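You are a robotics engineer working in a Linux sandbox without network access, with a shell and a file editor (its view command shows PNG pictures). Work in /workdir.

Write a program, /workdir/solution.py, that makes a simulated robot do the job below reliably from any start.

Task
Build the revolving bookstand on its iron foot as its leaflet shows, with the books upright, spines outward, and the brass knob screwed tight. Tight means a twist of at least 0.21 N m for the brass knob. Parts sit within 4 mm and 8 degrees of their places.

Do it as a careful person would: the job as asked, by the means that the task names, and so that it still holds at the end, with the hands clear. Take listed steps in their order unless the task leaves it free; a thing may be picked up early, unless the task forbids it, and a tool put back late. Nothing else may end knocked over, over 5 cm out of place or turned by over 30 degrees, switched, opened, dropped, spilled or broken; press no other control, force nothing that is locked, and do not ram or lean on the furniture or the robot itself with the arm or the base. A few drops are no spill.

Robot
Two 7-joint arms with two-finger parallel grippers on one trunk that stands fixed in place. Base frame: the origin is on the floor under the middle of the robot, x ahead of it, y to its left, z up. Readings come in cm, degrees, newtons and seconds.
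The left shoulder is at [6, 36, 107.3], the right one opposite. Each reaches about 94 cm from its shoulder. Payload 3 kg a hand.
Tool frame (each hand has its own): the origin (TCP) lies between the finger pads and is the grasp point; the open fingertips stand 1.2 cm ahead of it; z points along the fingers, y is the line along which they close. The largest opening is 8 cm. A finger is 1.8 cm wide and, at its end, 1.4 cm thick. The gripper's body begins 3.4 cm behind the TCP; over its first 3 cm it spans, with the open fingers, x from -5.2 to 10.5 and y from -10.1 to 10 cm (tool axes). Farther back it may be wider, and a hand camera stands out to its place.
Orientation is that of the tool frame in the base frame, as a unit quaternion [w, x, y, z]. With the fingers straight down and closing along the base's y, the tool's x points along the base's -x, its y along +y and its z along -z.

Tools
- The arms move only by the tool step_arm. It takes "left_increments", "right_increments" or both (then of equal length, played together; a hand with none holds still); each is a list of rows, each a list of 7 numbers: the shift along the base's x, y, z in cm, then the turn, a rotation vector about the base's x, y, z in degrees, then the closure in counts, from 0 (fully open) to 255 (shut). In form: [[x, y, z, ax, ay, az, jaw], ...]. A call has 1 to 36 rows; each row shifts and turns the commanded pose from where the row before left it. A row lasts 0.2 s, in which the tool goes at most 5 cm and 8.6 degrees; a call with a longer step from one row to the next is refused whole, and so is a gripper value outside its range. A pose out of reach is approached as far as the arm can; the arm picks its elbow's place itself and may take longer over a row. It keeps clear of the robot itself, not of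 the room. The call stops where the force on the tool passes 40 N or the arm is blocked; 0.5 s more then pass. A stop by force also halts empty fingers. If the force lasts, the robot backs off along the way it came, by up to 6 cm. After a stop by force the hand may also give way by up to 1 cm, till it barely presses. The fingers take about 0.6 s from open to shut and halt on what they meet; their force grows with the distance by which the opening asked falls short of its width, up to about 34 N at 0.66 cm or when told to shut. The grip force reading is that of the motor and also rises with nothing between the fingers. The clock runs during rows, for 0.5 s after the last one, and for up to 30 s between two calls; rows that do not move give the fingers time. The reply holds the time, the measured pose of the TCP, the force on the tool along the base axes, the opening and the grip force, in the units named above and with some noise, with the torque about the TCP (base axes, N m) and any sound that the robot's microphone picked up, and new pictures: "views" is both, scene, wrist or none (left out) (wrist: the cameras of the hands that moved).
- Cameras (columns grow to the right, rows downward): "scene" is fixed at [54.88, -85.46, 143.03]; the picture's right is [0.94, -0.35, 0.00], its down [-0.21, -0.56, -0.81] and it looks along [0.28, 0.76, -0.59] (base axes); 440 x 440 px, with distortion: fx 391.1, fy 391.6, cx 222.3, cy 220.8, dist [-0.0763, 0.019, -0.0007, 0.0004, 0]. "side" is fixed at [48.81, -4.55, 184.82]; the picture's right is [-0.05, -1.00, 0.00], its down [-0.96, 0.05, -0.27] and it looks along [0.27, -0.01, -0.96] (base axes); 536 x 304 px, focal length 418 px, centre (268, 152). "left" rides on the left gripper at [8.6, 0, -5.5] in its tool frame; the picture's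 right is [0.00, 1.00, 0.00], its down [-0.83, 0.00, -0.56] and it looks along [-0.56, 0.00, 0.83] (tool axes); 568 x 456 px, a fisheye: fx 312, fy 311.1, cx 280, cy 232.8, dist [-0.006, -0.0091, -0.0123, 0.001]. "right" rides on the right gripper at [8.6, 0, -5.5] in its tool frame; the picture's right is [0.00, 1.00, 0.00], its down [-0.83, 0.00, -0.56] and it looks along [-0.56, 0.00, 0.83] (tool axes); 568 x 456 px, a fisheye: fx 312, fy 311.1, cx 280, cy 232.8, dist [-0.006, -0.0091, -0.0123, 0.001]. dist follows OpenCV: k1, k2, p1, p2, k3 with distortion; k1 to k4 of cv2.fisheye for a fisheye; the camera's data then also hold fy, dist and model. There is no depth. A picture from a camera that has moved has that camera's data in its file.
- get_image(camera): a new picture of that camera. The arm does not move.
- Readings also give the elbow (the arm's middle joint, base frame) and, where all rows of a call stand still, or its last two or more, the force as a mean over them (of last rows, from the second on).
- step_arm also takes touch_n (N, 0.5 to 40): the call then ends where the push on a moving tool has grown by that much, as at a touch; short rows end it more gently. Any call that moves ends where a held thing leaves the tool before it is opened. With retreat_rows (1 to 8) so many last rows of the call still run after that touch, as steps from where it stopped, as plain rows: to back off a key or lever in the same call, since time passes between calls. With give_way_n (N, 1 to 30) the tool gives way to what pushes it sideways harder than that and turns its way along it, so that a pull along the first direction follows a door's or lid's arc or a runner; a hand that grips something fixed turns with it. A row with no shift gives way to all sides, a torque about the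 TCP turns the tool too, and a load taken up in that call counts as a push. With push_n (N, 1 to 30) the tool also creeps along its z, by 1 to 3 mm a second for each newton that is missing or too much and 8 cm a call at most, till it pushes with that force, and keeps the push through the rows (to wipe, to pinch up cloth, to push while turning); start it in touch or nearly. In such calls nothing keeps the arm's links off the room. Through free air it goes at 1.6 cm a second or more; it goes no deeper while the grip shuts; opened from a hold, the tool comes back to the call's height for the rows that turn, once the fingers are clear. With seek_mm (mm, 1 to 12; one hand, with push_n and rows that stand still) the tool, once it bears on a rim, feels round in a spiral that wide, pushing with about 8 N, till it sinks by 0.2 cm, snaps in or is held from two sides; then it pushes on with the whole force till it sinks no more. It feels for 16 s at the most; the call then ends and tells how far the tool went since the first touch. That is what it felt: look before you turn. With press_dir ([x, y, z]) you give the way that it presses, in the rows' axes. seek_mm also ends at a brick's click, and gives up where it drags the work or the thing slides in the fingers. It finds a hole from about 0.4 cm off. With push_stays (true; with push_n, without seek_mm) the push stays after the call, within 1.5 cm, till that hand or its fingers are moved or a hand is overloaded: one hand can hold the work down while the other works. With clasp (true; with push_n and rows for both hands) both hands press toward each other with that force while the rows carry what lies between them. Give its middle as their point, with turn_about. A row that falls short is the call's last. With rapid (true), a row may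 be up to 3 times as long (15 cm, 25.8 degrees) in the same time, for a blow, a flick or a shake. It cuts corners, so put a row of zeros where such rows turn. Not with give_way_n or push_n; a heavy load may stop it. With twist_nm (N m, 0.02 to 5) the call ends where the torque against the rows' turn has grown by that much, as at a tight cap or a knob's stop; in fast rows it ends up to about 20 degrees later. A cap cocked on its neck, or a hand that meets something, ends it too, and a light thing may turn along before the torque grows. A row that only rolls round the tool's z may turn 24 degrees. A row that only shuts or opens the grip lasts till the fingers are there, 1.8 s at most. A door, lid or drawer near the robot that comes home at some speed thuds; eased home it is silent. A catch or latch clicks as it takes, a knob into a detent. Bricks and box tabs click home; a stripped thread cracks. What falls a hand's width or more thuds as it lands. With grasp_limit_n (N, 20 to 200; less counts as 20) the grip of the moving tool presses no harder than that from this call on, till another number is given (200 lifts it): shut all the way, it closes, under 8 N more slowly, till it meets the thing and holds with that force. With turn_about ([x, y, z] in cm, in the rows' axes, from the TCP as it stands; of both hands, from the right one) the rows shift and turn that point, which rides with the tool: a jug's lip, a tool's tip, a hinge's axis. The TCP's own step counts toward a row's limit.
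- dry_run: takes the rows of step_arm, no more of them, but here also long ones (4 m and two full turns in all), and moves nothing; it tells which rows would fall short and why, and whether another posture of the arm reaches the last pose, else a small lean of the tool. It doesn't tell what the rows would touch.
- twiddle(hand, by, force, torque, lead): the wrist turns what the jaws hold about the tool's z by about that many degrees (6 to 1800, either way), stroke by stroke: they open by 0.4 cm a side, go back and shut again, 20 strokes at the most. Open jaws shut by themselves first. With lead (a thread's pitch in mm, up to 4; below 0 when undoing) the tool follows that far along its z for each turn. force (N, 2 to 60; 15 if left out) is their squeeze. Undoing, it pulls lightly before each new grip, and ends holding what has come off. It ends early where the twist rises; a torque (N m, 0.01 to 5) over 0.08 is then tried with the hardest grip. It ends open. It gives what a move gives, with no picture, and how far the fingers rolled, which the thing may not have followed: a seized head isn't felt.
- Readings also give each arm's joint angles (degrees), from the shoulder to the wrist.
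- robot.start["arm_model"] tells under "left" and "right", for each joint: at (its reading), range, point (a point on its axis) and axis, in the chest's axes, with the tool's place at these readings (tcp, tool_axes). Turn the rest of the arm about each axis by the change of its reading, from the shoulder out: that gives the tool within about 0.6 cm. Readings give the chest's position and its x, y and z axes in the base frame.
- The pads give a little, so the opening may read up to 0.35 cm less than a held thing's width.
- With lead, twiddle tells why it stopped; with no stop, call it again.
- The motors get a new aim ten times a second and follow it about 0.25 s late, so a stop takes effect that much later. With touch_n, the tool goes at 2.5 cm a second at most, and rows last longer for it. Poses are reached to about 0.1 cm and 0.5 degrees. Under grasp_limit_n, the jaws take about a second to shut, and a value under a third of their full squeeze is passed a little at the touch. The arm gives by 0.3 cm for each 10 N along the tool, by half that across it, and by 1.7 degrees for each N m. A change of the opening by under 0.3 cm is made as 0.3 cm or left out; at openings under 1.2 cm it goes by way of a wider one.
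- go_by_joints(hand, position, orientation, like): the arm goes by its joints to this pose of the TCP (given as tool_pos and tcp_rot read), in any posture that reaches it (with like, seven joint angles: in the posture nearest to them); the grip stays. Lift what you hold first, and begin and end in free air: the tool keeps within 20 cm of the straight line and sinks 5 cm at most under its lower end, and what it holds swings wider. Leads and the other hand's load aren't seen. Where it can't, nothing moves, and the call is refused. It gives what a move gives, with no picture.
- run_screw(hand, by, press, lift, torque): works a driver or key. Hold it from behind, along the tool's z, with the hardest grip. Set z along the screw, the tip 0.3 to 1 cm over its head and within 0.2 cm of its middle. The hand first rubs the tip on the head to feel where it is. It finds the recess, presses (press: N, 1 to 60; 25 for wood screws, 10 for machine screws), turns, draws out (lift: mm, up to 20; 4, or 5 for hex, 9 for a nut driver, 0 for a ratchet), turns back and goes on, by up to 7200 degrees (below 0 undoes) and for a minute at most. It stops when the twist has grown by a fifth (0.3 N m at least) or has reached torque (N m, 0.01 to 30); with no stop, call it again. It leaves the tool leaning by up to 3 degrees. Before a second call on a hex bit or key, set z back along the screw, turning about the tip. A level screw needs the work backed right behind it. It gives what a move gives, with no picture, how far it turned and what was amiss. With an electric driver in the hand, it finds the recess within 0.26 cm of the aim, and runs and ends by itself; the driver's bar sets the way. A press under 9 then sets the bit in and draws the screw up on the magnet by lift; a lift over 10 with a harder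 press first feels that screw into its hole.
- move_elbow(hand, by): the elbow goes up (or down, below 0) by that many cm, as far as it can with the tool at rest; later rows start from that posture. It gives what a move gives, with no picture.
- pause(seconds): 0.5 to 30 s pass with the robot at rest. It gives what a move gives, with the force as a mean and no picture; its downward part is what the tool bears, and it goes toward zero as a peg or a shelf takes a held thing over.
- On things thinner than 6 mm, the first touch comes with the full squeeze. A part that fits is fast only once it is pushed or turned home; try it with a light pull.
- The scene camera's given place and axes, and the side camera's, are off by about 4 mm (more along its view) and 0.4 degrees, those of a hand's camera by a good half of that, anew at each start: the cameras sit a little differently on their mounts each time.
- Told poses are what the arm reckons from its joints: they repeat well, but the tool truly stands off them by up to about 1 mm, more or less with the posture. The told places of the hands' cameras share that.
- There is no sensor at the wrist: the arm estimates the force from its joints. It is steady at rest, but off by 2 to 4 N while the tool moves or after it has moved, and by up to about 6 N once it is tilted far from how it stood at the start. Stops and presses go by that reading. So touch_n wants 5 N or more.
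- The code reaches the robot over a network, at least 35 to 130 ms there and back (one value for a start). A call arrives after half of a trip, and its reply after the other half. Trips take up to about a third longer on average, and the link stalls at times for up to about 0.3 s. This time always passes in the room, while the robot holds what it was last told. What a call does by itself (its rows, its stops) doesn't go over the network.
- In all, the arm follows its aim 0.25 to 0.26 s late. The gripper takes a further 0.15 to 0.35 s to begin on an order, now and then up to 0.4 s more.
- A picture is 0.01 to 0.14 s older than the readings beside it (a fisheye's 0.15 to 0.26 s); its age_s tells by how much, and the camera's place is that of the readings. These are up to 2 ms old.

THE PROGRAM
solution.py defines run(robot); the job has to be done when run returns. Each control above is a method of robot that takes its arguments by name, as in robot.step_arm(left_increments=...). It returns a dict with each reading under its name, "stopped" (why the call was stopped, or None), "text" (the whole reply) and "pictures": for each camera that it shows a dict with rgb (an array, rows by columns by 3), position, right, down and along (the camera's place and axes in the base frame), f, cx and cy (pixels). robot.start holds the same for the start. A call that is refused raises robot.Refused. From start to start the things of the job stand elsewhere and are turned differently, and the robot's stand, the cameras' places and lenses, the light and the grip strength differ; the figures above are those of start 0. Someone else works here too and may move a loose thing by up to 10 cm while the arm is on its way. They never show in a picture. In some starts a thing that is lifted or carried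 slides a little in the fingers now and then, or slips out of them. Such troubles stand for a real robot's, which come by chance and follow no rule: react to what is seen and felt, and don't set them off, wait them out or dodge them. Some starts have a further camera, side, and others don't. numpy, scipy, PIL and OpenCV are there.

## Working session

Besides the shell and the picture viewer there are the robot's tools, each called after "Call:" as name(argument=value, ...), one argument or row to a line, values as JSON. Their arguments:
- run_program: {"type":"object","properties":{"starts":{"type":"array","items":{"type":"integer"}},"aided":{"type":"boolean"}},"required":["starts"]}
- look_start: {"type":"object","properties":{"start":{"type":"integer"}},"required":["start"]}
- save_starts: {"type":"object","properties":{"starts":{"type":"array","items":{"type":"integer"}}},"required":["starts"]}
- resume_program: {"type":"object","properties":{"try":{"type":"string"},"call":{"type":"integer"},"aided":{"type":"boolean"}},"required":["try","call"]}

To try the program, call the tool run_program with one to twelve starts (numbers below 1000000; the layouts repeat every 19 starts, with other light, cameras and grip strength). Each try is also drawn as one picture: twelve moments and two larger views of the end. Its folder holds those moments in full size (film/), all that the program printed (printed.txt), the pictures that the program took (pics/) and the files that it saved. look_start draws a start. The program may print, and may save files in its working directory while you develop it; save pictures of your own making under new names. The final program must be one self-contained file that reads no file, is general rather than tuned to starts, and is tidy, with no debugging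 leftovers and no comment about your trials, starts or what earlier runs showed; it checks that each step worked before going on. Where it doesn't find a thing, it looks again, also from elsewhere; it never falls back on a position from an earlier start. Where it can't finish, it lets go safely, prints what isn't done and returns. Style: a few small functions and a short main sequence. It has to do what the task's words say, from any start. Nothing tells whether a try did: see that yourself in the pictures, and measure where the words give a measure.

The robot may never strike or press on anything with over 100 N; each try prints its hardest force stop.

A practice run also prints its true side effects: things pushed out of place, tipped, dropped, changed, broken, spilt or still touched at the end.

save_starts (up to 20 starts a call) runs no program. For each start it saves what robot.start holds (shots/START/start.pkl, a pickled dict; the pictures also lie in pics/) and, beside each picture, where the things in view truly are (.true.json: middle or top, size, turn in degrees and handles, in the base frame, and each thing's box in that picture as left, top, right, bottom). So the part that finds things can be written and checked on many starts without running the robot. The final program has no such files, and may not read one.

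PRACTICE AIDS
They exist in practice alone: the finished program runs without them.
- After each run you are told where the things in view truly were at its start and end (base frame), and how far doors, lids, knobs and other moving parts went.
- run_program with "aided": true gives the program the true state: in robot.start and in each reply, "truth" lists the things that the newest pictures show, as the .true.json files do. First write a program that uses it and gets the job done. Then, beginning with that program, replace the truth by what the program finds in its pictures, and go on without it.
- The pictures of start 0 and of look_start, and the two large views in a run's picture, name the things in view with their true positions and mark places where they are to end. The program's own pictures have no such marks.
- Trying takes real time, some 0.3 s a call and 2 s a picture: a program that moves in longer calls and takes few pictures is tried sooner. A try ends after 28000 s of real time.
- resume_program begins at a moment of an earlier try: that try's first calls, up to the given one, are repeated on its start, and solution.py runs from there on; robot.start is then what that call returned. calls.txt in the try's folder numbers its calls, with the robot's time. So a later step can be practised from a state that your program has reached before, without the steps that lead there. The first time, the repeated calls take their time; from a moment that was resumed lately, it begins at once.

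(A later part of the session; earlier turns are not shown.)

```bash
cd /workdir; cat src/c_vision.py src/e_books.py src/f_find.py
```

```text
# ---------------------------------------------------------------- seeing

def hidden(eye, points, pose, boxes, margin=-0.04):
    """Which points the boxes, given in the frame of pose, hide from the eye."""
    back = inverse(pose)
    start = carry_points(back, eye[None])
    rays = (carry_points(back, points) - start + 1e-9)[:, None]
    low, high = ((boxes[:, 0] + side * (boxes[:, 1] + margin) - start) / rays for side in (-1, 1))
    enter, leave = np.minimum(low, high).max(-1), np.maximum(low, high).min(-1)
    return ((enter < leave) & (enter < 1) & (enter > 0)).any(1)


class View:
    """A picture of a hand's fisheye camera."""

    def __init__(self, picture, arm):
        self.arm, self.hand, self.fingers = arm, arm.pose, hand_boxes(arm.opening)
        self.rgb = np.asarray(picture["rgb"])
        self.focus, self.centre = np.array([picture["f"], picture["fy"]]), np.array([picture["cx"], picture["cy"]])
        self.angles = np.linspace(0, 1.25, 200)
        self.radii = self.angles * np.polyval([*picture["dist"][::-1], 1], self.angles ** 2)
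        left, _, right = np.linalg.svd(np.array([picture["right"], picture["down"], picture["along"]]).T)
        self.told = shift(*picture["position"])
        self.told[:3, :3] = left @ right
        self.smooth = cv2.GaussianBlur(self.rgb.astype(np.float32), (0, 0), 0.7)
        self.slopes = [cv2.Scharr(self.smooth, -1, *order, scale=1 / 32) for order in ((1, 0), (0, 1))]
        self.faint = 2 + 0.025 * cv2.GaussianBlur(self.smooth.max(2), (0, 0), 3)
        self.explained = np.zeros(self.faint.shape, np.uint8)

    @property
    def camera(self):
        return self.told @ self.arm.mount

    @property
    def eye(self):
        return self.camera[:3, 3]

    def project(self, points):
        local = (points - self.eye) @ self.camera[:3, :3]
        radius = np.interp(np.arctan2(length(local[:, :2]), local[:, 2]), self.angles, self.radii)
        return self.centre + self.focus * unit(local[:, :2]) * radius[:, None]

    def rays(self, pixels):
        flat = (pixels - self.centre) / self.focus
        angle = np.interp(length(flat), self.radii, self.angles)
        return np.c_[unit(flat) * np.sin(angle)[:, None], np.cos(angle)] @ self.camera[:3, :3].T

    def shows(self, points, parts=()):
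        """Which points are in the picture, near enough, and behind neither the hand nor the parts."""
        pixels, eye = self.project(points), self.eye
        shown = ((pixels > 4) & (pixels < np.array(self.rgb.shape[1::-1]) - 5)).all(1)
        shown &= (length((pixels - self.centre) / self.focus) < 1.02) & (length(points - eye) < 55)
        shown[shown] = ~hidden(eye, points[shown], self.hand, self.fingers, 0.08)
        for part in parts:
            if shown.any() and length(np.cross(unit(points[shown] - eye), part.middle() - eye)).min() < part.shape.radius + 2:
                shown[shown] = ~hidden(eye, points[shown], part.pose, part.shape.cores)
        return shown

    def explain(self, parts):
        """Mark the edges of these parts, so that they don't count for any other."""
        self.explained[:] = 0
        for index, _, points, tangents, weights in visible_edges(parts, [self], ()):
            ends = [self.project(carry_points(parts[index].pose, points + side * weights[:, None] * tangents))
                    for side in (-0.6, 0.6)]
            cv2.polylines(self.explained, np.int32(np.round(np.stack(ends, 1))), False, 1, 3)

    def unexplained(self, pixels):
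        return self.explained[tuple(np.round(pixels).astype(int).T[::-1])] == 0

    def edge_pixels(self):
        """The pixels on edges, but for the hand's, and the picture's slope at each."""
        slope_x, slope_y = (np.int16(16 * slope / self.faint[..., None]) for slope in self.slopes)
        rows, columns = np.nonzero(cv2.Canny(slope_x, slope_y, 6, 12, L2gradient=True))
        pixels, slopes = np.c_[columns, rows], np.stack([slope_x[rows, columns], slope_y[rows, columns]], -1) / 16
        keep = self.shows(self.eye + 25 * self.rays(pixels))
        return pixels[keep], slopes[np.arange(len(rows)), length(slopes).argmax(1)][keep]

    def white(self):
        """The colour of the pale mat in this light."""
        spots = np.insert(GRID[40:140:5, 80:340:5], 2, MAT, axis=2).reshape(-1, 3)
        colours = self.colours(spots[self.shows(spots)])
        colours = colours[(colours.max(1) < 250) & (colours.max(1) > 60)]
        if len(colours) < 20:
            return np.ones(3)
        colours /= colours.mean(1, keepdims=True)
        return np.median(colours[colours[:, 2] >= np.median(colours[:, 2])], 0)

    def colours(self, points):
        return self.sample(self.smooth, self.project(points)[:, None])[:, 0] if len(points) else np.zeros((0, 3))

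    @staticmethod
    def sample(image, pixels):
        return cv2.remap(image, pixels.astype(np.float32), None, cv2.INTER_CUBIC, borderMode=cv2.BORDER_REPLICATE)

    def find_edges(self, points, tangents, reach):
        """Seek each edge within reach pixels: normals, offsets along them, pixel sizes, clearness from 0 to 1."""
        normals = unit(np.cross(points - self.eye, tangents))
        pixels = self.project(points)
        along = unit(self.project(points + 0.01 * tangents) - pixels)
        across = along[:, ::-1] * [1, -1]
        size = 0.01 / dot(self.project(points + 0.01 * normals) - pixels, across)
        steps = np.arange(-reach - 1, reach + 2)
        line = pixels[:, None] + steps[:, None] * across[:, None]
        slopes = np.stack([sum(self.sample(slope, line + k * along[:, None]) for k in (-1.5, 0, 1.5)) / 3
                           for slope in self.slopes], -1)
        strength, skew = (length(dot(slopes, way[:, None, None])) for way in (across, along))
        clear = np.clip((strength - skew) / self.sample(self.faint, pixels[:, None]), 0, None)[:, 1:-1] ** 2
        before, here, after = strength[:, :-2], strength[:, 1:-1], strength[:, 2:]
        clear = clear / (1 + clear) * (here > before) * (here >= after)
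        offsets = steps[1:-1] + (before - after) / np.minimum(2 * (before + after - 2 * here), -1e-6)
        best = np.arange(len(points)), np.argmax(clear / (1 + (offsets / (0.7 * reach)) ** 2), 1)
        return normals, np.where(clear[best] > 0, offsets[best], 0) * size, np.abs(size), clear[best]


# How far a part may have shifted and turned, along and about x, y and z.
RESTING = (1, 1, 0.003, 0.02, 0.02, 10)
LOOSE = (1, 1, 1, 10, 10, 10)
MOUNT_PLAY = (0.1, 0.1, 0.2, 0.15, 0.15, 0.15)


def stiffness_of(play, pose, frame):
    """What holds a pose where it is, if it has that play along the frame's axes and about its origin."""
    change = np.eye(6)
    if frame is not None:
        change[:3, 3:] = np.radians(np.cross(np.eye(3), frame[:3, 3] - pose[:3, 3]).T)
        change = linalg.block_diag(frame[:3, :3].T, frame[:3, :3].T) @ change
    return change.T / np.square(play) @ change


def balanced(found, total):
    """The share of the edges that was found, as a geometric mean over their directions: a part isn't
    borne out by one long line that happens to run along it."""
    share, prior = np.trace(found) / (np.trace(total) + 2), 0.03 * np.trace(total) + 0.5
    return np.cbrt(np.linalg.det(found + prior * share * np.eye(3)) / np.linalg.det(total + prior * np.eye(3)))


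def fit(parts, views, scene=(), play=RESTING, frame=None, reaches=(5, 4, 3, 2, 2), calibrate=False):
    """Move the parts till their edges lie on those in the views, and rate how many of them do.

    With calibrate the cameras' mounts are fitted too."""
    arms = list({view.arm.side: view.arm for view in views}.values()) if calibrate else []
    starts = [part.pose for part in parts] + [np.eye(4)] * len(arms)
    stiffness = linalg.block_diag(*[stiffness_of(play, part.pose, frame) for part in parts],
                                  *[stiffness_of(MOUNT_PLAY, arm.mount, None) for arm in arms])
    for step, reach in enumerate(reaches):
        if step in (0, len(reaches) - 2):
            seen = visible_edges(parts, views, scene)
        now = [part.pose for part in parts] + [arm.mount for arm in arms]
        matrix, pull = stiffness.copy(), stiffness @ np.concatenate(list(map(step_between, now, starts)))
        found, total = np.zeros((2, len(parts), 3, 3))
        for index, view, points, tangents, weights in seen:
            pose = parts[index].pose
            points = carry_points(pose, points)
            normals, offsets, size, clear = view.find_edges(points, tangents @ pose[:3, :3].T, reach)
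            slopes, slots = np.c_[normals, np.radians(np.cross(points - pose[:3, 3], normals))], 6 * index + np.arange(6)
            if calibrate:
                told = view.told[:3, :3]
                slopes = np.c_[slopes, -normals @ told, -np.radians(np.cross(points - view.eye, normals)) @ told]
                slots = np.r_[slots, 6 * (len(parts) + arms.index(view.arm)) + np.arange(6)]
            trust = weights * clear / (0.5 * size) ** 2 / (1 + (offsets / (0.3 * reach * size)) ** 2)
            matrix[np.ix_(slots, slots)] += slopes.T * trust @ slopes
            pull[slots] += slopes.T * trust @ offsets
            found[index] += tangents.T * weights * clear * np.exp(-(offsets / (size + 0.04)) ** 2) @ tangents
            total[index] += tangents.T * weights @ tangents
        steps = np.linalg.solve(matrix, pull).reshape(-1, 6)
        for index, part in enumerate(parts):
            part.pose = nudged(part.pose, steps[index])
            part.support, part.seen = balanced(found[index], total[index]), np.trace(total[index])
        for arm, change in zip(arms, steps[len(parts):]):
            arm.mount = nudged(arm.mount, change)


def refit(part, guesses, views, scene, *play):
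    """Fit the part from each of the guessed poses; a later guess wins only if it is clearly better."""
    trials = [Part(part.kind, pose) for pose in guesses]
    for trial in trials:
        fit([trial], views, [other for other in scene if other is not part], *play)
    best = max(trials, key=lambda trial: trial.support + 0.03 * (trial is trials[0]))
    part.pose, part.support, part.seen = best.pose, best.support, best.seen


def visible_edges(parts, views, scene):
    """For each part and view, the edges to be seen, in the part's own frame."""
    seen = []
    for (index, part), view in itertools.product(enumerate(parts), views):
        points, tangents, weights = part.shape.outline(part.pose, view.eye)
        shown = view.shows(points, dict.fromkeys([*parts, *scene]))
        shown[shown] = view.unexplained(view.project(points[shown]))
        if shown.any():
            back = inverse(part.pose)
            seen.append((index, view, carry_points(back, points[shown]), tangents[shown] @ back[:3, :3].T, weights[shown]))
    return seen


CORNER, CELL, CELLS = np.array([50.0, -60.0]), 0.25, (200, 420)
GRID = CORNER + CELL * np.stack(np.indices(CELLS), -1)


def cells_of(points):
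    index = np.round((points[..., :2] - CORNER) / CELL).astype(int)
    return tuple(np.clip(index[..., k], 0, CELLS[k] - 1) for k in (0, 1))


class Sweep:
    """Where, on each level over the bench, the views agree on an edge: one map for each level
    direction, and a last one for upright edges."""

    BINS = 12

    def __init__(self, views, known):
        self.levels = {}
        votes = [self.votes(view, known) for view in views]
        self.eyes, self.rays, self.bins, self.weights = map(np.concatenate, zip(*votes))
        spots = np.insert(GRID[::4, ::4], 2, MAT + 4, axis=2)
        cover = sum(view.shows(spots.reshape(-1, 3)) for view in views).reshape(spots.shape[:2])
        self.cover = cv2.resize(cv2.blur(np.float32(np.maximum(cover, 3)), (7, 7)), CELLS[::-1])

    def votes(self, view, known):
        """The view's edge pixels that no known part explains."""
        view.explain(known)
        pixels, slopes = view.edge_pixels
        rays, beside = view.rays(pixels), view.rays(pixels + unit(slopes[:, ::-1] * [1, -1]))
        keep = (rays[:, 2] < -0.45) & view.unexplained(pixels)
        rays, beside = (-ray[keep] / ray[keep, 2:] for ray in (rays, beside))
        clear = dot(slopes, slopes)[keep]
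        weights = length(beside - rays) * clear / (0.7 + clear)
        upright = (length(np.cross(unit(beside - rays), unit(rays * [1, 1, 0]))) < 0.2) & (length(rays[:, :2]) > 0.2)
        rays, bins = np.r_[rays, rays[upright]], np.r_[self.bin(beside - rays), np.full(upright.sum(), self.BINS)]
        return np.tile(view.eye, (len(rays), 1)), rays, bins, np.r_[weights, 1.5 * weights[upright]]

    def bin(self, directions):
        level = np.round(np.arctan2(directions[:, 1], directions[:, 0]) / np.pi * self.BINS).astype(int) % self.BINS
        return np.where(np.abs(directions[:, 2]) > 0.97, self.BINS, level)

    def level(self, index):
        if index not in self.levels:
            drop = self.eyes[:, 2] - index * CELL
            size = (self.BINS + 1, *CELLS)
            cells = np.ravel_multi_index((self.bins, *cells_of(self.eyes + self.rays * drop[:, None])), size)
            votes = np.bincount(cells, self.weights * drop / CELL, np.prod(size)).reshape(size)
            votes = np.pad(np.float32(votes[:, 1:-1, 1:-1]), ((0, 0), (1, 1), (1, 1))) / self.cover
            votes[:-1] += 0.6 * (np.roll(votes[:-1], 1, 0) + np.roll(votes[:-1], -1, 0))
            votes = np.array([cv2.GaussianBlur(v, (0, 0), 0.7) - cv2.GaussianBlur(v, (0, 0), 3) for v in votes])
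            self.levels[index] = np.int8(120 * np.tanh(3 * votes))
        return self.levels[index]

    def score(self, shape, pose):
        """How well the shape's edges meet the votes, with the pose shifted to each cell."""
        tangents = shape.tangents @ pose[:3, :3].T
        facing = np.maximum(shape.one_face @ pose[2, :3], shape.other_face @ pose[2, :3])
        smooth = np.where(np.abs(tangents[:, 2]) > 0.9, 0.02, 0.3) * (np.abs(facing) < 0.4)
        weights = shape.weights * np.where(shape.sharp, np.clip(0.4 + facing, 0, 1), smooth)
        picks = np.searchsorted(np.cumsum(weights), (np.arange(100) + 0.5) / 100 * weights.sum())
        cells = np.round(carry_points(pose, shape.points[picks]) / CELL).astype(int)
        total = np.zeros(CELLS, np.int16)
        for (x, y, z), direction in zip(cells, self.bin(tangents[picks])):
            total[max(-x, 0):CELLS[0] - x, max(-y, 0):CELLS[1] - y] += (
                self.level(z)[direction, max(x, 0):CELLS[0] + x, max(y, 0):CELLS[1] + y])
        return total

    def proposals(self, parts, poses, count):
        """The best places for a group of parts, lying as in one of the poses."""
        best, which = np.zeros(CELLS, np.int16), np.zeros(CELLS, int)
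        for index, pose in enumerate(poses):
            score = sum(self.score(part.shape, pose @ part.pose) // len(parts) for part in parts)
            which[score > best] = index
            best = np.maximum(best, score)
        peaks = np.argwhere((best == ndimage.maximum_filter(best, 7)) & (best > 0))
        peaks = peaks[np.argsort(-best[tuple(peaks.T)])[:count]]
        return [shift(*GRID[i, j]) @ poses[which[i, j]] for i, j in peaks]


# ---------------------------------------------------------------- telling books apart

COVER = patch([-1.6, -0.8, 0, 0.8, 1.6], 1.5, [1.2, 1.8, 4.0, 6.1, 6.6])
SPINE = patch(2.75, [-0.7, 0.7], np.linspace(1.2, 6.6, 8))
TITLE = np.r_[patch(np.linspace(-1.2, 1.2, 9), 1.5, 5.1), patch([-0.1, 0, 0.1], 1.5, [2.75, 2.9, 3.05])]

# Logarithms of red over green, blue over green and brightness: the cloths in the leaflet's order, then paper.
COLOURS = ["red", "blue", "yellow", "green"]
TINTS = np.array([(0.8, 0, 3.7), (-0.18, 0.48, 3.85), (0.22, -0.95, 4.1), (-0.25, -0.24, 3.65), (0.04, -0.07, 4.55)])


def sightings(views, scene, pose, points, axis):
    """For each view of a face: how good the view is, and the white-balanced colours (NaN where hidden)."""
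    points = carry_points(pose, points)
    for view in views:
        sight = view.eye - points.mean(0)
        facing = unit(sight) @ pose[:3, axis]
        shown = view.shows(points, scene) if facing > 0.15 else np.zeros(1)
        if shown.mean() > 0.3:
            yield (shown.mean() * (25 * facing / length(sight)) ** 2,
                   np.where(shown[:, None], view.colours(points) / view.white, np.nan))


def tint_misfits(views, scene, pose, points, axis):
    """How far a face is from each of the tints."""
    misfits = np.zeros(len(TINTS))
    for weight, colours in sightings(views, scene, pose, points, axis):
        red, green, blue = np.log(np.nanmedian(colours, 0).clip(0) + 8)
        misfits += weight * length((TINTS - [red - green, blue - green, (red + green + blue) / 3]) * [1, 0.8, 0.5])
    return misfits


def title_misfit(views, scene, pose):
    """Below 0 if there is print where this pose puts the title, above 0 if the cover is plain there."""
    misfit = 0.0
    for weight, colours in sightings(views, scene, pose, np.r_[TITLE, TITLE + 0.75 * UP, TITLE - 0.75 * UP], 1):
        ink, above, below = colours[:, :2].mean(1).reshape(3, -1)
        contrast = ((2 * ink - above - below) / (above + below + 20))[~np.isnan(ink + above + below)]
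        if len(contrast) > 4:
            misfit += weight * (0.04 - min(abs(contrast.mean()), 0.12))
    return misfit


def read_book(book, views, scene):
    """Add what the views tell of colour, spine and head; then flip the pose so that x points to
    the spine and z to the head."""
    poses = book.pose @ book.shape.flips
    backs = np.array([tint_misfits(views, scene, pose, SPINE, 0) for pose in poses[:2]])
    covers = sum(tint_misfits(views, scene, pose, COVER, 1) for pose in poses[:2])
    titles = np.array([title_misfit(views, scene, pose) for pose in poses])
    book.misfits += np.tile(covers[:4] + backs[:, :4] + backs[::-1, 4:], (2, 1)) + titles[:, None]
    best = np.argmin(book.misfits.min(1) - 0.008 * poses[:, 2, 2])
    book.pose, book.misfits = poses[best], book.misfits[np.arange(4) ^ best]


def name_colours(books):
    """There are two books of each colour."""
    for index, slot in zip(*optimize.linear_sum_assignment(np.repeat([book.misfits[0] for book in books], 2, 1))):
        books[index].colour = COLOURS[slot // 2]


# ---------------------------------------------------------------- finding the parts

COUNTS = {"shelf": 1, "top": 1, "foot": 1, "mat": 1, "table": 1, "divider rack": 1, "post rack": 1,
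          "book": 8, "divider": 4, "post": 4, "knob": 1}
FIXTURES = ("table", "mat", "divider rack", "post rack")
SIDES = {"book": [turn(x=90), turn(y=90)], "divider": [turn(x=90), turn(y=90)], "post": [turn(x=90)],
         "knob": [turn(x=17), turn(x=28), turn(x=90), turn(x=103)], "shelf": [turn(x=115)], "top": [turn(x=180)]}
SURE, LIKELY, POSSIBLE = 0.48, 0.36, 0.28


def headings(shape, side):
    """The side turned every way about the vertical that looks different."""
    period = shape.period if abs(side[2, 2]) > 0.999 or shape.period == 180 else 360
    return spins(min(30 / shape.radius, 20), period or 1) @ side


def standing(kind):
    """Poses of a part that stands on the bench."""
    shape = SHAPES[kind]
    if kind in ("table", "mat"):
        return [shift(z=TABLE) @ turn(z=yaw) for yaw in np.arange(-5, 5, 0.7)]
    return [shift(z=floor) @ way for way in headings(shape, np.eye(4)) for floor in (MAT, TABLE)[:1 + (kind == "knob")]]


def lying(kind):
    """Poses of a part that lies flat, on the bench or on another part."""
    shape = SHAPES[kind]
    return [shape.resting(way, MAT + height) for side in [np.eye(4), *SIDES.get(kind, [])]
            for way in headings(shape, side) for height in (-0.85, 0, 1, 3.4, 7.6, 12.8)]


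def leaning(kind):
    """Poses of a part at any slant."""
    shape = SHAPES[kind]
    step, steepest = min(55 / shape.radius, 20), 45 if kind in ("shelf", "top", "foot") else 91
    sides = [turn(x=tilt) @ roll for tilt in np.arange(step, steepest + 30 * (not shape.period), step)
             for roll in spins(15, shape.period or 1)]
    return [shape.resting(yaw @ side, MAT + height) for side in sides for yaw in spins(step) for height in (0, 3.4)]


class Search:
    """Makes out the parts in a set of views. Ghosts are finds that have proved wrong."""

    def __init__(self, views, ghosts=(), flat=False):
        self.views, self.ghosts, self.flat, self.found, self.candidates = views, ghosts, flat, [], []

    def missing(self, kind):
        return COUNTS[kind] - sum(part.kind == kind for part in self.found)

    def settle(self, part, scene):
        """Fit a part as resting where it is put, unless it clearly tilts or lies at another height."""
        others = [other for other in scene if other is not part]
        fit([part], self.views, others)
        if not self.flat and part.kind not in FIXTURES and part.support > 0.12:
            loose = Part(part.kind, part.pose)
            fit([loose], self.views, others, LOOSE)
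            if loose.support > part.support + 0.04:
                part.pose, part.support = loose.pose, loose.support

    def consider(self, candidates, scene, least):
        """Take the best candidates, as far as they are wanted and have room."""
        for part in candidates:
            self.settle(part, scene)
        self.candidates = sorted(self.candidates + candidates, key=lambda part: -part.support)
        for part in self.candidates:
            if (part.support > least and self.missing(part.kind) and not any(map(part.overlaps, self.found))
                    and not any(ghost.kind == part.kind and part.is_at(ghost.pose, 1, 15) for ghost in self.ghosts)):
                self.found.append(part)

    def seek(self, stances, kinds, least=SURE):
        sweep, known = None, None
        for kind in filter(self.missing, kinds):
            if known != len(self.found):
                sweep, known = Sweep(self.views, self.found), len(self.found)
            poses = sweep.proposals([Part(kind, np.eye(4))], stances(kind), 2 * self.missing(kind) + 8)
            self.consider([Part(kind, pose) for pose in poses], self.found, least)

    def seek_rack(self, kind):
        """Find a rack together with the parts in it."""
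        rack = Part(kind, np.eye(4))
        for rack.pose in Sweep(self.views, self.found).proposals([rack, *rack_parts(rack)], standing(kind), 1):
            group = [rack, *rack_parts(rack)]
            self.consider(group, self.found + group, POSSIBLE)


def rack_parts(rack):
    """The parts as they would stand in a full rack."""
    kind, lift = ("divider", 0.2) if rack.kind == "divider rack" else ("post", 0.5)
    return [Part(kind, rack.pose @ shift(x, 0, lift) @ turn(z=90)) for x in (-6.45, -2.15, 2.15, 6.45)]


def calibrate(views):
    """Fit the cameras' mounts on the large parts that stand on the mat, and return those."""
    search = Search(views, flat=True)
    for kinds in (("shelf", "top", "foot"), ("book",)):
        search.seek(standing, kinds, POSSIBLE)
        for view in views:
            view.explain([])
        for _ in range(2):
            fit(search.found, views, reaches=(6, 5, 4, 3, 2, 2), calibrate=True)
    return search.found
```

```bash
cd /workdir; cat src/g_plan.py src/h_bench.py
```

```text
# ---------------------------------------------------------------- planning

# Where a part may be held: the point between the pads, whether they close along its x rather than
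# its y, its width there, the hand's leans relative to it, and what speaks against that hold.
SLIGHT, ANY = range(-30, 31, 15), range(-180, 180, 15)
HOLDS = {
    "foot": [((0, 0, 3.7), False, 1.2, SLIGHT, 0)],
    "shelf": [((0, 0, 11.55), False, 1.76, SLIGHT, 0), ((0, 0, 8.5), False, 3, ANY, 3)],
    "top": [((0, 0, 2.4), False, 4, SLIGHT, 0)],
    "knob": [((0, 0, 1.35), False, 3, [0], 0), ((0, 0, 1.1), False, 3, ANY, 1)],
    "divider": [((0, 0, 9.4), False, 0.8, SLIGHT, 0), ((0, 0, 8.6), True, 5.6, ANY, 1), ((0, 0, 4.75), True, 5.6, ANY, 1)],
    "post": [((0, 0, 9.0), False, 1.2, ANY, 0), ((0, 0, 4.8), False, 1.2, ANY, 1)],
    "book": [((2.45, 0, 7), False, 3, [0], 0), ((0, 0, 6.4), False, 3, SLIGHT, 0.5)]
    + [((x, 0, z), False, 3, ANY, 1) for x in (-1.7, 1.7) for z in (1.1, 3.8, 6.5)]
    + [((0, 0, z), True, 5.5, ANY, 1) for z in (1.1, 3.8, 6.5)],
}
GAP, BACKED = 1.3, shift(z=-3.5)
Grasps = collections.namedtuple("Grasps", "poses widths costs final")
Goal = collections.namedtuple("Goal", "poses entry relief cost place", defaults=(0, None))
Plan = collections.namedtuple("Plan", "cost part arm grasp width pose goal spin", defaults=(None, None, 0))


@functools.cache
def hand_cloud(opening):
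    boxes = hand_boxes(opening)
    return np.float32(np.vstack([box_points(*box, spacing) for box, spacing in zip(boxes, [0.9, 1, 0.9, 2] + [0.6] * 6)]))


@functools.cache
def grasps_of(kind):
    """The hand's poses in the part's frame. Only those of the first hold serve to put it in its place."""
    shape, found = SHAPES[kind], []
    for index, (point, crosswise, width, leans, cost) in enumerate(HOLDS[kind]):
        for yaw, lean in itertools.product((0, 180) if kind == "book" else (0,), leans):
            grasp = hand_pose(*point, yaw + 90 * crosswise, lean)
            if not inside(carry_points(inverse(grasp), shape.sparse), hand_boxes(width + GAP)[:4], 0.3).any():
                found.append((grasp, width, cost, index == 0))
    return Grasps(*map(np.array, zip(*found)))


class Relief:
    """The height of the bench and of all that is on it, widened by a margin."""

    def __init__(self, clouds, margin=0.25):
        points = np.vstack(clouds)
        heights = np.where(GRID[..., 0] > 95.3, BASKET, TABLE)
        np.maximum.at(heights, cells_of(points), points[:, 2])
        size = 2 * round(margin / CELL) + 1
        self.heights = cv2.dilate(heights, cv2.getStructuringElement(cv2.MORPH_ELLIPSE, (size, size)))

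    def clearance(self, poses, cloud):
        gaps = [np.zeros(0)]
        for first in range(0, len(poses), 200):
            points = carry_points(np.float32(poses[first:first + 200]), cloud)
            gaps.append((points[..., 2] - self.heights[cells_of(points)]).min(1))
        return np.concatenate(gaps)


def raised(hands, width, relief):
    """The hands lifted till they clear the relief, and by how much."""
    lifts = np.maximum(0.13 - relief.clearance(hands, hand_cloud(width + GAP)), 0)
    return hands + lifts[:, None, None] * (shift(z=1) - np.eye(4)), lifts


def rate(arm, goal, grasps, wanted):
    """For each pose of the goal and each wanted grasp, how awkward that is for the arm (inf: impossible)."""
    hands = goal.poses[:, None] @ grasps.poses
    lean, skew = 180 - tilt_of(hands), np.abs(hands[..., 2, 1])
    costs = goal.cost + grasps.costs + lean / 15 + 8 * skew + np.maximum(-arm.sign * hands[..., 1, 3], 0) / 15
    fine = (lean < 62) & (skew < 0.55) & wanted
    if goal.place:
        fine &= grasps.final
        if goal.entry[:2].any():
            outward = unit(hands[..., :2, 0]) @ unit(goal.entry[:2])
            fine, costs = fine & (outward > 0.3), costs + 3 * (1 - outward)
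    for moved in (hands, hands @ BACKED, shift(*goal.entry) @ hands):
        fine[fine] = arm.reaches(moved[fine])
    for width in set(grasps.widths):
        these = fine & (grasps.widths == width)
        clear, lifts = raised(hands[these], width, goal.relief)
        reserve = 0.05 if goal.place else 1.22 * np.abs(clear[:, 2, 2]) + 0.9 * np.abs(clear[:, 2, 0]) - 0.2
        costs[these] += 1.5 * lifts
        fine[these] = lifts <= reserve
        if goal.entry[:2].any():
            these &= fine
            fine[these] = goal.relief.clearance(shift(*goal.entry) @ hands[these], hand_cloud(width)) > 0.5
    return np.where(fine, costs, np.inf)


class Options:
    """The cheapest way to hold a part at each of some goals, for each arm and grasp."""

    def __init__(self, arms, kind, goals, wanted):
        grasps, variants = grasps_of(kind), symmetries(kind)
        self.goals, self.costs = goals, np.full((len(goals), len(arms), len(grasps.poses)), np.inf)
        self.poses = np.zeros(self.costs.shape + (4, 4))
        for (g, goal), (a, arm) in itertools.product(enumerate(goals), enumerate(arms)):
            poses = (goal.poses[:, None] @ variants).reshape(-1, 4, 4)
            costs = rate(arm, goal._replace(poses=poses), grasps, np.broadcast_to(wanted, self.costs.shape[1:])[a])
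            self.costs[g, a], self.poses[g, a] = costs.min(0), poses[costs.argmin(0)]


def plan_move(arms, part, relief, goals, stations, luck):
    """The first hop of the cheapest way to bring the part to one of the goals, if need be by
    putting it down at stations and taking it anew. luck varies the choice."""
    grasps = grasps_of(part.kind)
    start = Options(arms, part.kind, [Goal(part.pose[None], UP, relief)], True)
    taking = start.costs[0] + luck(start.costs[0].shape)
    ends = Options(arms, part.kind, goals + stations, bool(stations) | np.isfinite(taking))
    costs = ends.costs.copy()
    costs[len(goals):] = np.inf
    for _ in range(3 if stations else 0):
        onward = (ends.costs[len(goals):] + costs.min(0)).min((1, 2))
        costs[len(goals):] = ends.costs[len(goals):] + onward[:, None, None] + 10
    costs += taking + luck((len(costs), 1, 1))
    if not np.isfinite(costs).any():
        return None
    end, arm, grasp = np.unravel_index(costs.argmin(), costs.shape)
    variant = inverse(part.pose) @ start.poses[0, arm, grasp]
    return Plan(costs.min(), part, arms[arm], variant @ grasps.poses[grasp], grasps.widths[grasp],
                ends.poses[end, arm, grasp] @ inverse(variant), ends.goals[end])


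def heights_over(poses, cloud, relief):
    """A path's heights: one hump that clears the relief, with ramps to either side."""
    needs = ndimage.maximum_filter1d(poses[:, 2, 3] - relief.clearance(poses, cloud) + 1, 5, mode="nearest")
    needs[[0, -1]] = np.maximum(needs, poses[:, 2, 3])[[0, -1]]
    hump = np.minimum(np.maximum.accumulate(needs), np.maximum.accumulate(needs[::-1])[::-1])
    return (hump - 2 * np.abs(np.subtract(*np.indices((len(hump),) * 2)))).max(1)


def plan_route(arm, end, relief):
    """Poses that take the hand and its load from above where they are to above end. A load goes
    round things rather than over them, and stays away from the table's edge."""
    start, cloud = arm.aim, hand_cloud(round(arm.opening, 1))
    straight = arm.between(start, end, 1)
    middle, routes = straight[(len(straight) - 1) // 2], []
    vias = [(-8, 0), (-8, 8 * arm.sign)]
    if arm.load:
        cloud = np.float32(np.r_[cloud, carry_points(arm.hold, arm.load.shape.sparse)])
        vias = [(start - end)[:2, 3] * share + (x, y) for share in (-0.3, 0, 0.3) for x in range(-12, 13, 4) for y in (-8, 0, 8)]
    for path in [[start, end]] + [[start, shift(*via) @ middle, end] for via in vias]:
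        poses = np.vstack([start[None]] + [arm.between(one, other, 1.2) for one, other in zip(path, path[1:])])
        heights = heights_over(poses, cloud, relief)
        poses[:, 2, 3] = heights if arm.load else np.maximum(heights + 0.7, poses[:, 2, 3])
        cost = 0.1 * len(poses) + 0.5 * len(path) + 30 * (~arm.reaches(poses, 0.2)).any()
        if arm.load:
            cost += 0.5 * (heights.max() + heights.mean()) + 0.5 * max(62 - poses[:, 0, 3].min(), 0)
        routes.append((cost, poses))
    poses = min(routes, key=lambda route: route[0])[1]
    return poses[0], np.r_[poses[2:-1:2 if arm.load else 3], poses[-1:]]


# ---------------------------------------------------------------- the leaflet

# A part's place on the shelf (the shelf's own: on the foot), where it comes in from, and how deep it sinks.
Place = collections.namedtuple("Place", "kind colour pose entry depth")
STEPS = [[Place("shelf", None, shift(z=2), (0, 0, 3.9), 3.1)],
         [Place("divider", None, bay @ shift(4.475, 1.095, 0.4), (1.2, 0, 1.8), 1.0) for bay in QUARTERS],
         [Place("post", None, bay @ shift(6.6, -6.6, 0.5), (0.9, -0.9, 1.7), 0.9) for bay in QUARTERS],
         *[[Place("book", colour, QUARTERS[COLOURS.index(colour)] @ shift(4.45, side, 1.4), (5, 0, 0.3), 0)]
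           for colour in ("blue", "red", "green", "yellow") for side in (-1.03, -4.24)],
         [Place("top", None, shift(z=10), (0, 0, 4.2), 2.0)],
         [Place("knob", None, shift(z=12.17), (0, 0, 2.2), 1.25)]]
PLACES = [place for step in STEPS for place in step]
STICKING_OUT = shift(x=1.7)
SWEEP_RADIUS = 11.3

VIEWPOINTS = {"left": [(62, 24, 0), (67, 6, 0), (73, 8, -90), (77, -3, -180), (80, 20, -180), (71, 26, -100)],
              "right": [(64, -37, 0), (69, -19, 0), (75, -17, 90), (75, -15, 180), (82, -33, 180), (69, -39, 100)]}


# ---------------------------------------------------------------- the bench

class Bench:
    """What the robot knows of the parts, and how it learns more."""

    def __init__(self, robot):
        self.robot, self.arms = robot, [Arm(robot, side) for side in ("left", "right")]
        self.parts, self.ghosts, self.surveyed, self.tight = [], [], False, False
        self.setbacks, self.random = 0, np.random.default_rng(1)

    def all(self, *kinds):
        return [part for part in self.parts if part.kind in kinds]

    def one(self, kind):
        if not self.all(kind):
            raise Trouble(f"can't find the {kind}")
        return self.all(kind)[0]

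    def luck(self, size):
        """Noise for the planner, so that it doesn't repeat what has just failed."""
        return self.random.uniform(0, np.clip(1.5 * (self.setbacks - 0.7), 0, 12), size)

    # ------------------------------------------------------------ the stand

    def base(self, place):
        return self.one("foot" if place.kind == "shelf" else "shelf")

    def occupant(self, place):
        if not self.all("foot" if place.kind == "shelf" else "shelf"):
            return None
        pose, parts = self.base(place).pose @ place.pose, self.all(place.kind)
        if place.kind == "shelf":
            return next((part for part in parts if (np.abs(part.pose - pose)[:3, 3] < (2, 2, 0.5)).all()), None)
        return next((part for part in parts if part.colour == place.colour and part.is_at(pose, 0.38, 7)), None)

    def placed(self):
        return [part for part in map(self.occupant, PLACES) if part]

    def riders(self):
        """The parts that rest on the shelf, and the foot under it."""
        if not self.occupant(PLACES[0]):
            return []
        back = inverse(self.one("shelf").pose)
        stand = np.array([[(0, 0, 9), (8, 8, 7.5)], [(0, 0, 0.5), (2, 2, 1)]])
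        held = [arm.load for arm in self.arms]
        return [part for part in self.parts if part.kind != "shelf" and part not in held
                and inside(carry_points(back, part.middle()[None]), stand)]

    @contextlib.contextmanager
    def moving_shelf(self):
        """What rests on the shelf goes along with what is done to its pose meanwhile."""
        shelf, riders = self.one("shelf"), self.riders()
        before = shelf.pose
        try:
            yield shelf
        finally:
            for part in riders:
                part.pose = shelf.pose @ inverse(before) @ part.pose

    @contextlib.contextmanager
    def turned(self, angle):
        """Think of the stand as turned by the angle for a while."""
        poses = [part.pose for part in self.parts]
        with self.moving_shelf() as shelf:
            shelf.pose = shelf.pose @ turn(z=angle)
        yield
        for part, pose in zip(self.parts, poses):
            part.pose = pose

    def follow_shelf(self, views, spread=()):
        with self.moving_shelf() as shelf:
            refit(shelf, [shelf.pose @ turn(z=angle) for angle in (0, *spread)], views, self.parts)
        return shelf.support

    def name_bays(self):
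        """Of the shelf's four like poses, take the one that has the most books in their bays."""
        shelf, counts = self.one("shelf"), []
        poses = shelf.pose @ QUARTERS
        for shelf.pose in poses:
            counts.append(len(self.placed()))
        shelf.pose = poses[np.argmax(counts)]

    # ------------------------------------------------------------ moving about

    def relief(self, without=(), margin=0.25, site=None):
        """The relief of the parts, and of the finished stand if its site is given."""
        parts = self.parts if site is None else [*self.parts, Part("stand", shift(*site, MAT))]
        clouds = [part.cloud() for part in parts if part not in without and part.kind != "table"]
        return Relief(clouds or [np.zeros((1, 3))], margin)

    def park(self, arm):
        home = hand_pose(48, 48 * arm.sign, 105)
        if length(arm.aim[:3, 3] - home[:3, 3]) > 2:
            arm.go(*plan_route(arm, home, self.relief(margin=1)))

    def travel(self, arm, end, alone=True):
        """Bring the hand to end, gently where it comes down among the parts."""
        for other in self.arms:
            if alone and other is not arm:
                self.park(other)
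        rise, across = plan_route(arm, end, self.relief([arm.load], 0.75))
        near = shift(z=min(across[-1, 2, 3] - end[2, 3], 3)) @ end
        arm.go(rise, across, near, stride=2.6 if arm.load else 3.8)
        if near[2, 3] > end[2, 3] + 0.05:
            arm.go(end, touch_n=10)

    # ------------------------------------------------------------ looking

    def tour(self, scatter):
        """Pictures of the whole bench, from viewpoints that are scattered by so much."""
        views = []
        for arm in self.arms:
            self.park(arm)
        for arm in self.arms:
            arm.jaw = 0
            for viewpoint in VIEWPOINTS[arm.side]:
                x, y, yaw = viewpoint + scatter * self.random.uniform((-6, -7, -20), (1, 7, 20))
                pose = hand_pose(x, y, 100, yaw, -15)
                if arm.reaches(pose):
                    arm.go(pose)
                    views.append(arm.view())
            self.park(arm)
        return views

    def survey(self):
        """Look over the bench till all the parts are found."""
        views = []
        for scatter in (self.setbacks > 1, 1, 1):
            views += self.tour(scatter)
            if self.recognise(views):
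                break
        self.surveyed = True

    def recognise(self, views):
        for view in views:
            view.explain([])
        if not self.all("shelf"):
            self.parts += [part for part in calibrate(views) if not any(map(part.overlaps, self.parts))]
        elif self.occupant(PLACES[0]):
            self.follow_shelf(views, range(-42, 45, 6))
        search = Search(views, self.ghosts)
        if self.occupant(PLACES[0]):
            covered = [part for part in self.placed() if part.kind != "knob"] if self.occupant(PLACES[-2]) else []
            search.found = [self.one("foot"), *covered]
        search.consider([part for part in self.parts if part not in search.found], self.parts, LIKELY)
        self.parts = search.found
        for kind in filter(search.missing, ("divider rack", "post rack")):
            search.seek_rack(kind)
        search.seek(standing, ("shelf", "top", "foot", "mat", "table"), LIKELY)
        search.consider([part for part in self.expected() if search.missing(part.kind)], self.parts, LIKELY)
        for stances in (standing, lying, leaning):
            search.seek(stances, COUNTS)
        search.consider([], [], POSSIBLE)
        for book in self.all("book"):
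            read_book(book, views, self.parts)
        if self.all("book") and self.all("shelf"):
            name_colours(self.all("book"))
            self.name_bays()
        return not any(map(search.missing, COUNTS))

    def expected(self):
        """Parts as they would stand in the racks and on the stand."""
        parts = [part for rack in self.all("divider rack", "post rack") for part in rack_parts(rack)]
        for place in PLACES:
            if self.all("foot") and self.all("shelf"):
                parts += [Part(place.kind, self.base(place).pose @ place.pose @ shift(z=lift))
                          for lift in (0, place.depth) if place.depth or not lift]
        return [part for part in parts if not any(map(part.overlaps, self.parts))]

    def confirm(self, arm, part, play=RESTING):
        """Look at a part from where the hand is, and correct its pose."""
        view = arm.view()
        if part in self.riders():
            self.follow_shelf([view])
        before = part.pose
        with self.moving_shelf() if part.kind == "shelf" else contextlib.nullcontext():
            refit(part, [before], [view], self.parts, play)
            if part.support < SURE:
                guesses = [nudged(before, np.r_[x, y, 0, 0, 0, 0]) for x in (0, -0.4, 0.4) for y in (0, -0.4, 0.4)]
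                refit(part, guesses, [view], self.parts, play)
        if part.support < POSSIBLE and part.seen > 6:
            self.ghosts.append(Part(part.kind, before))
            raise Trouble(f"the {part} isn't where it was expected")
        return view
```

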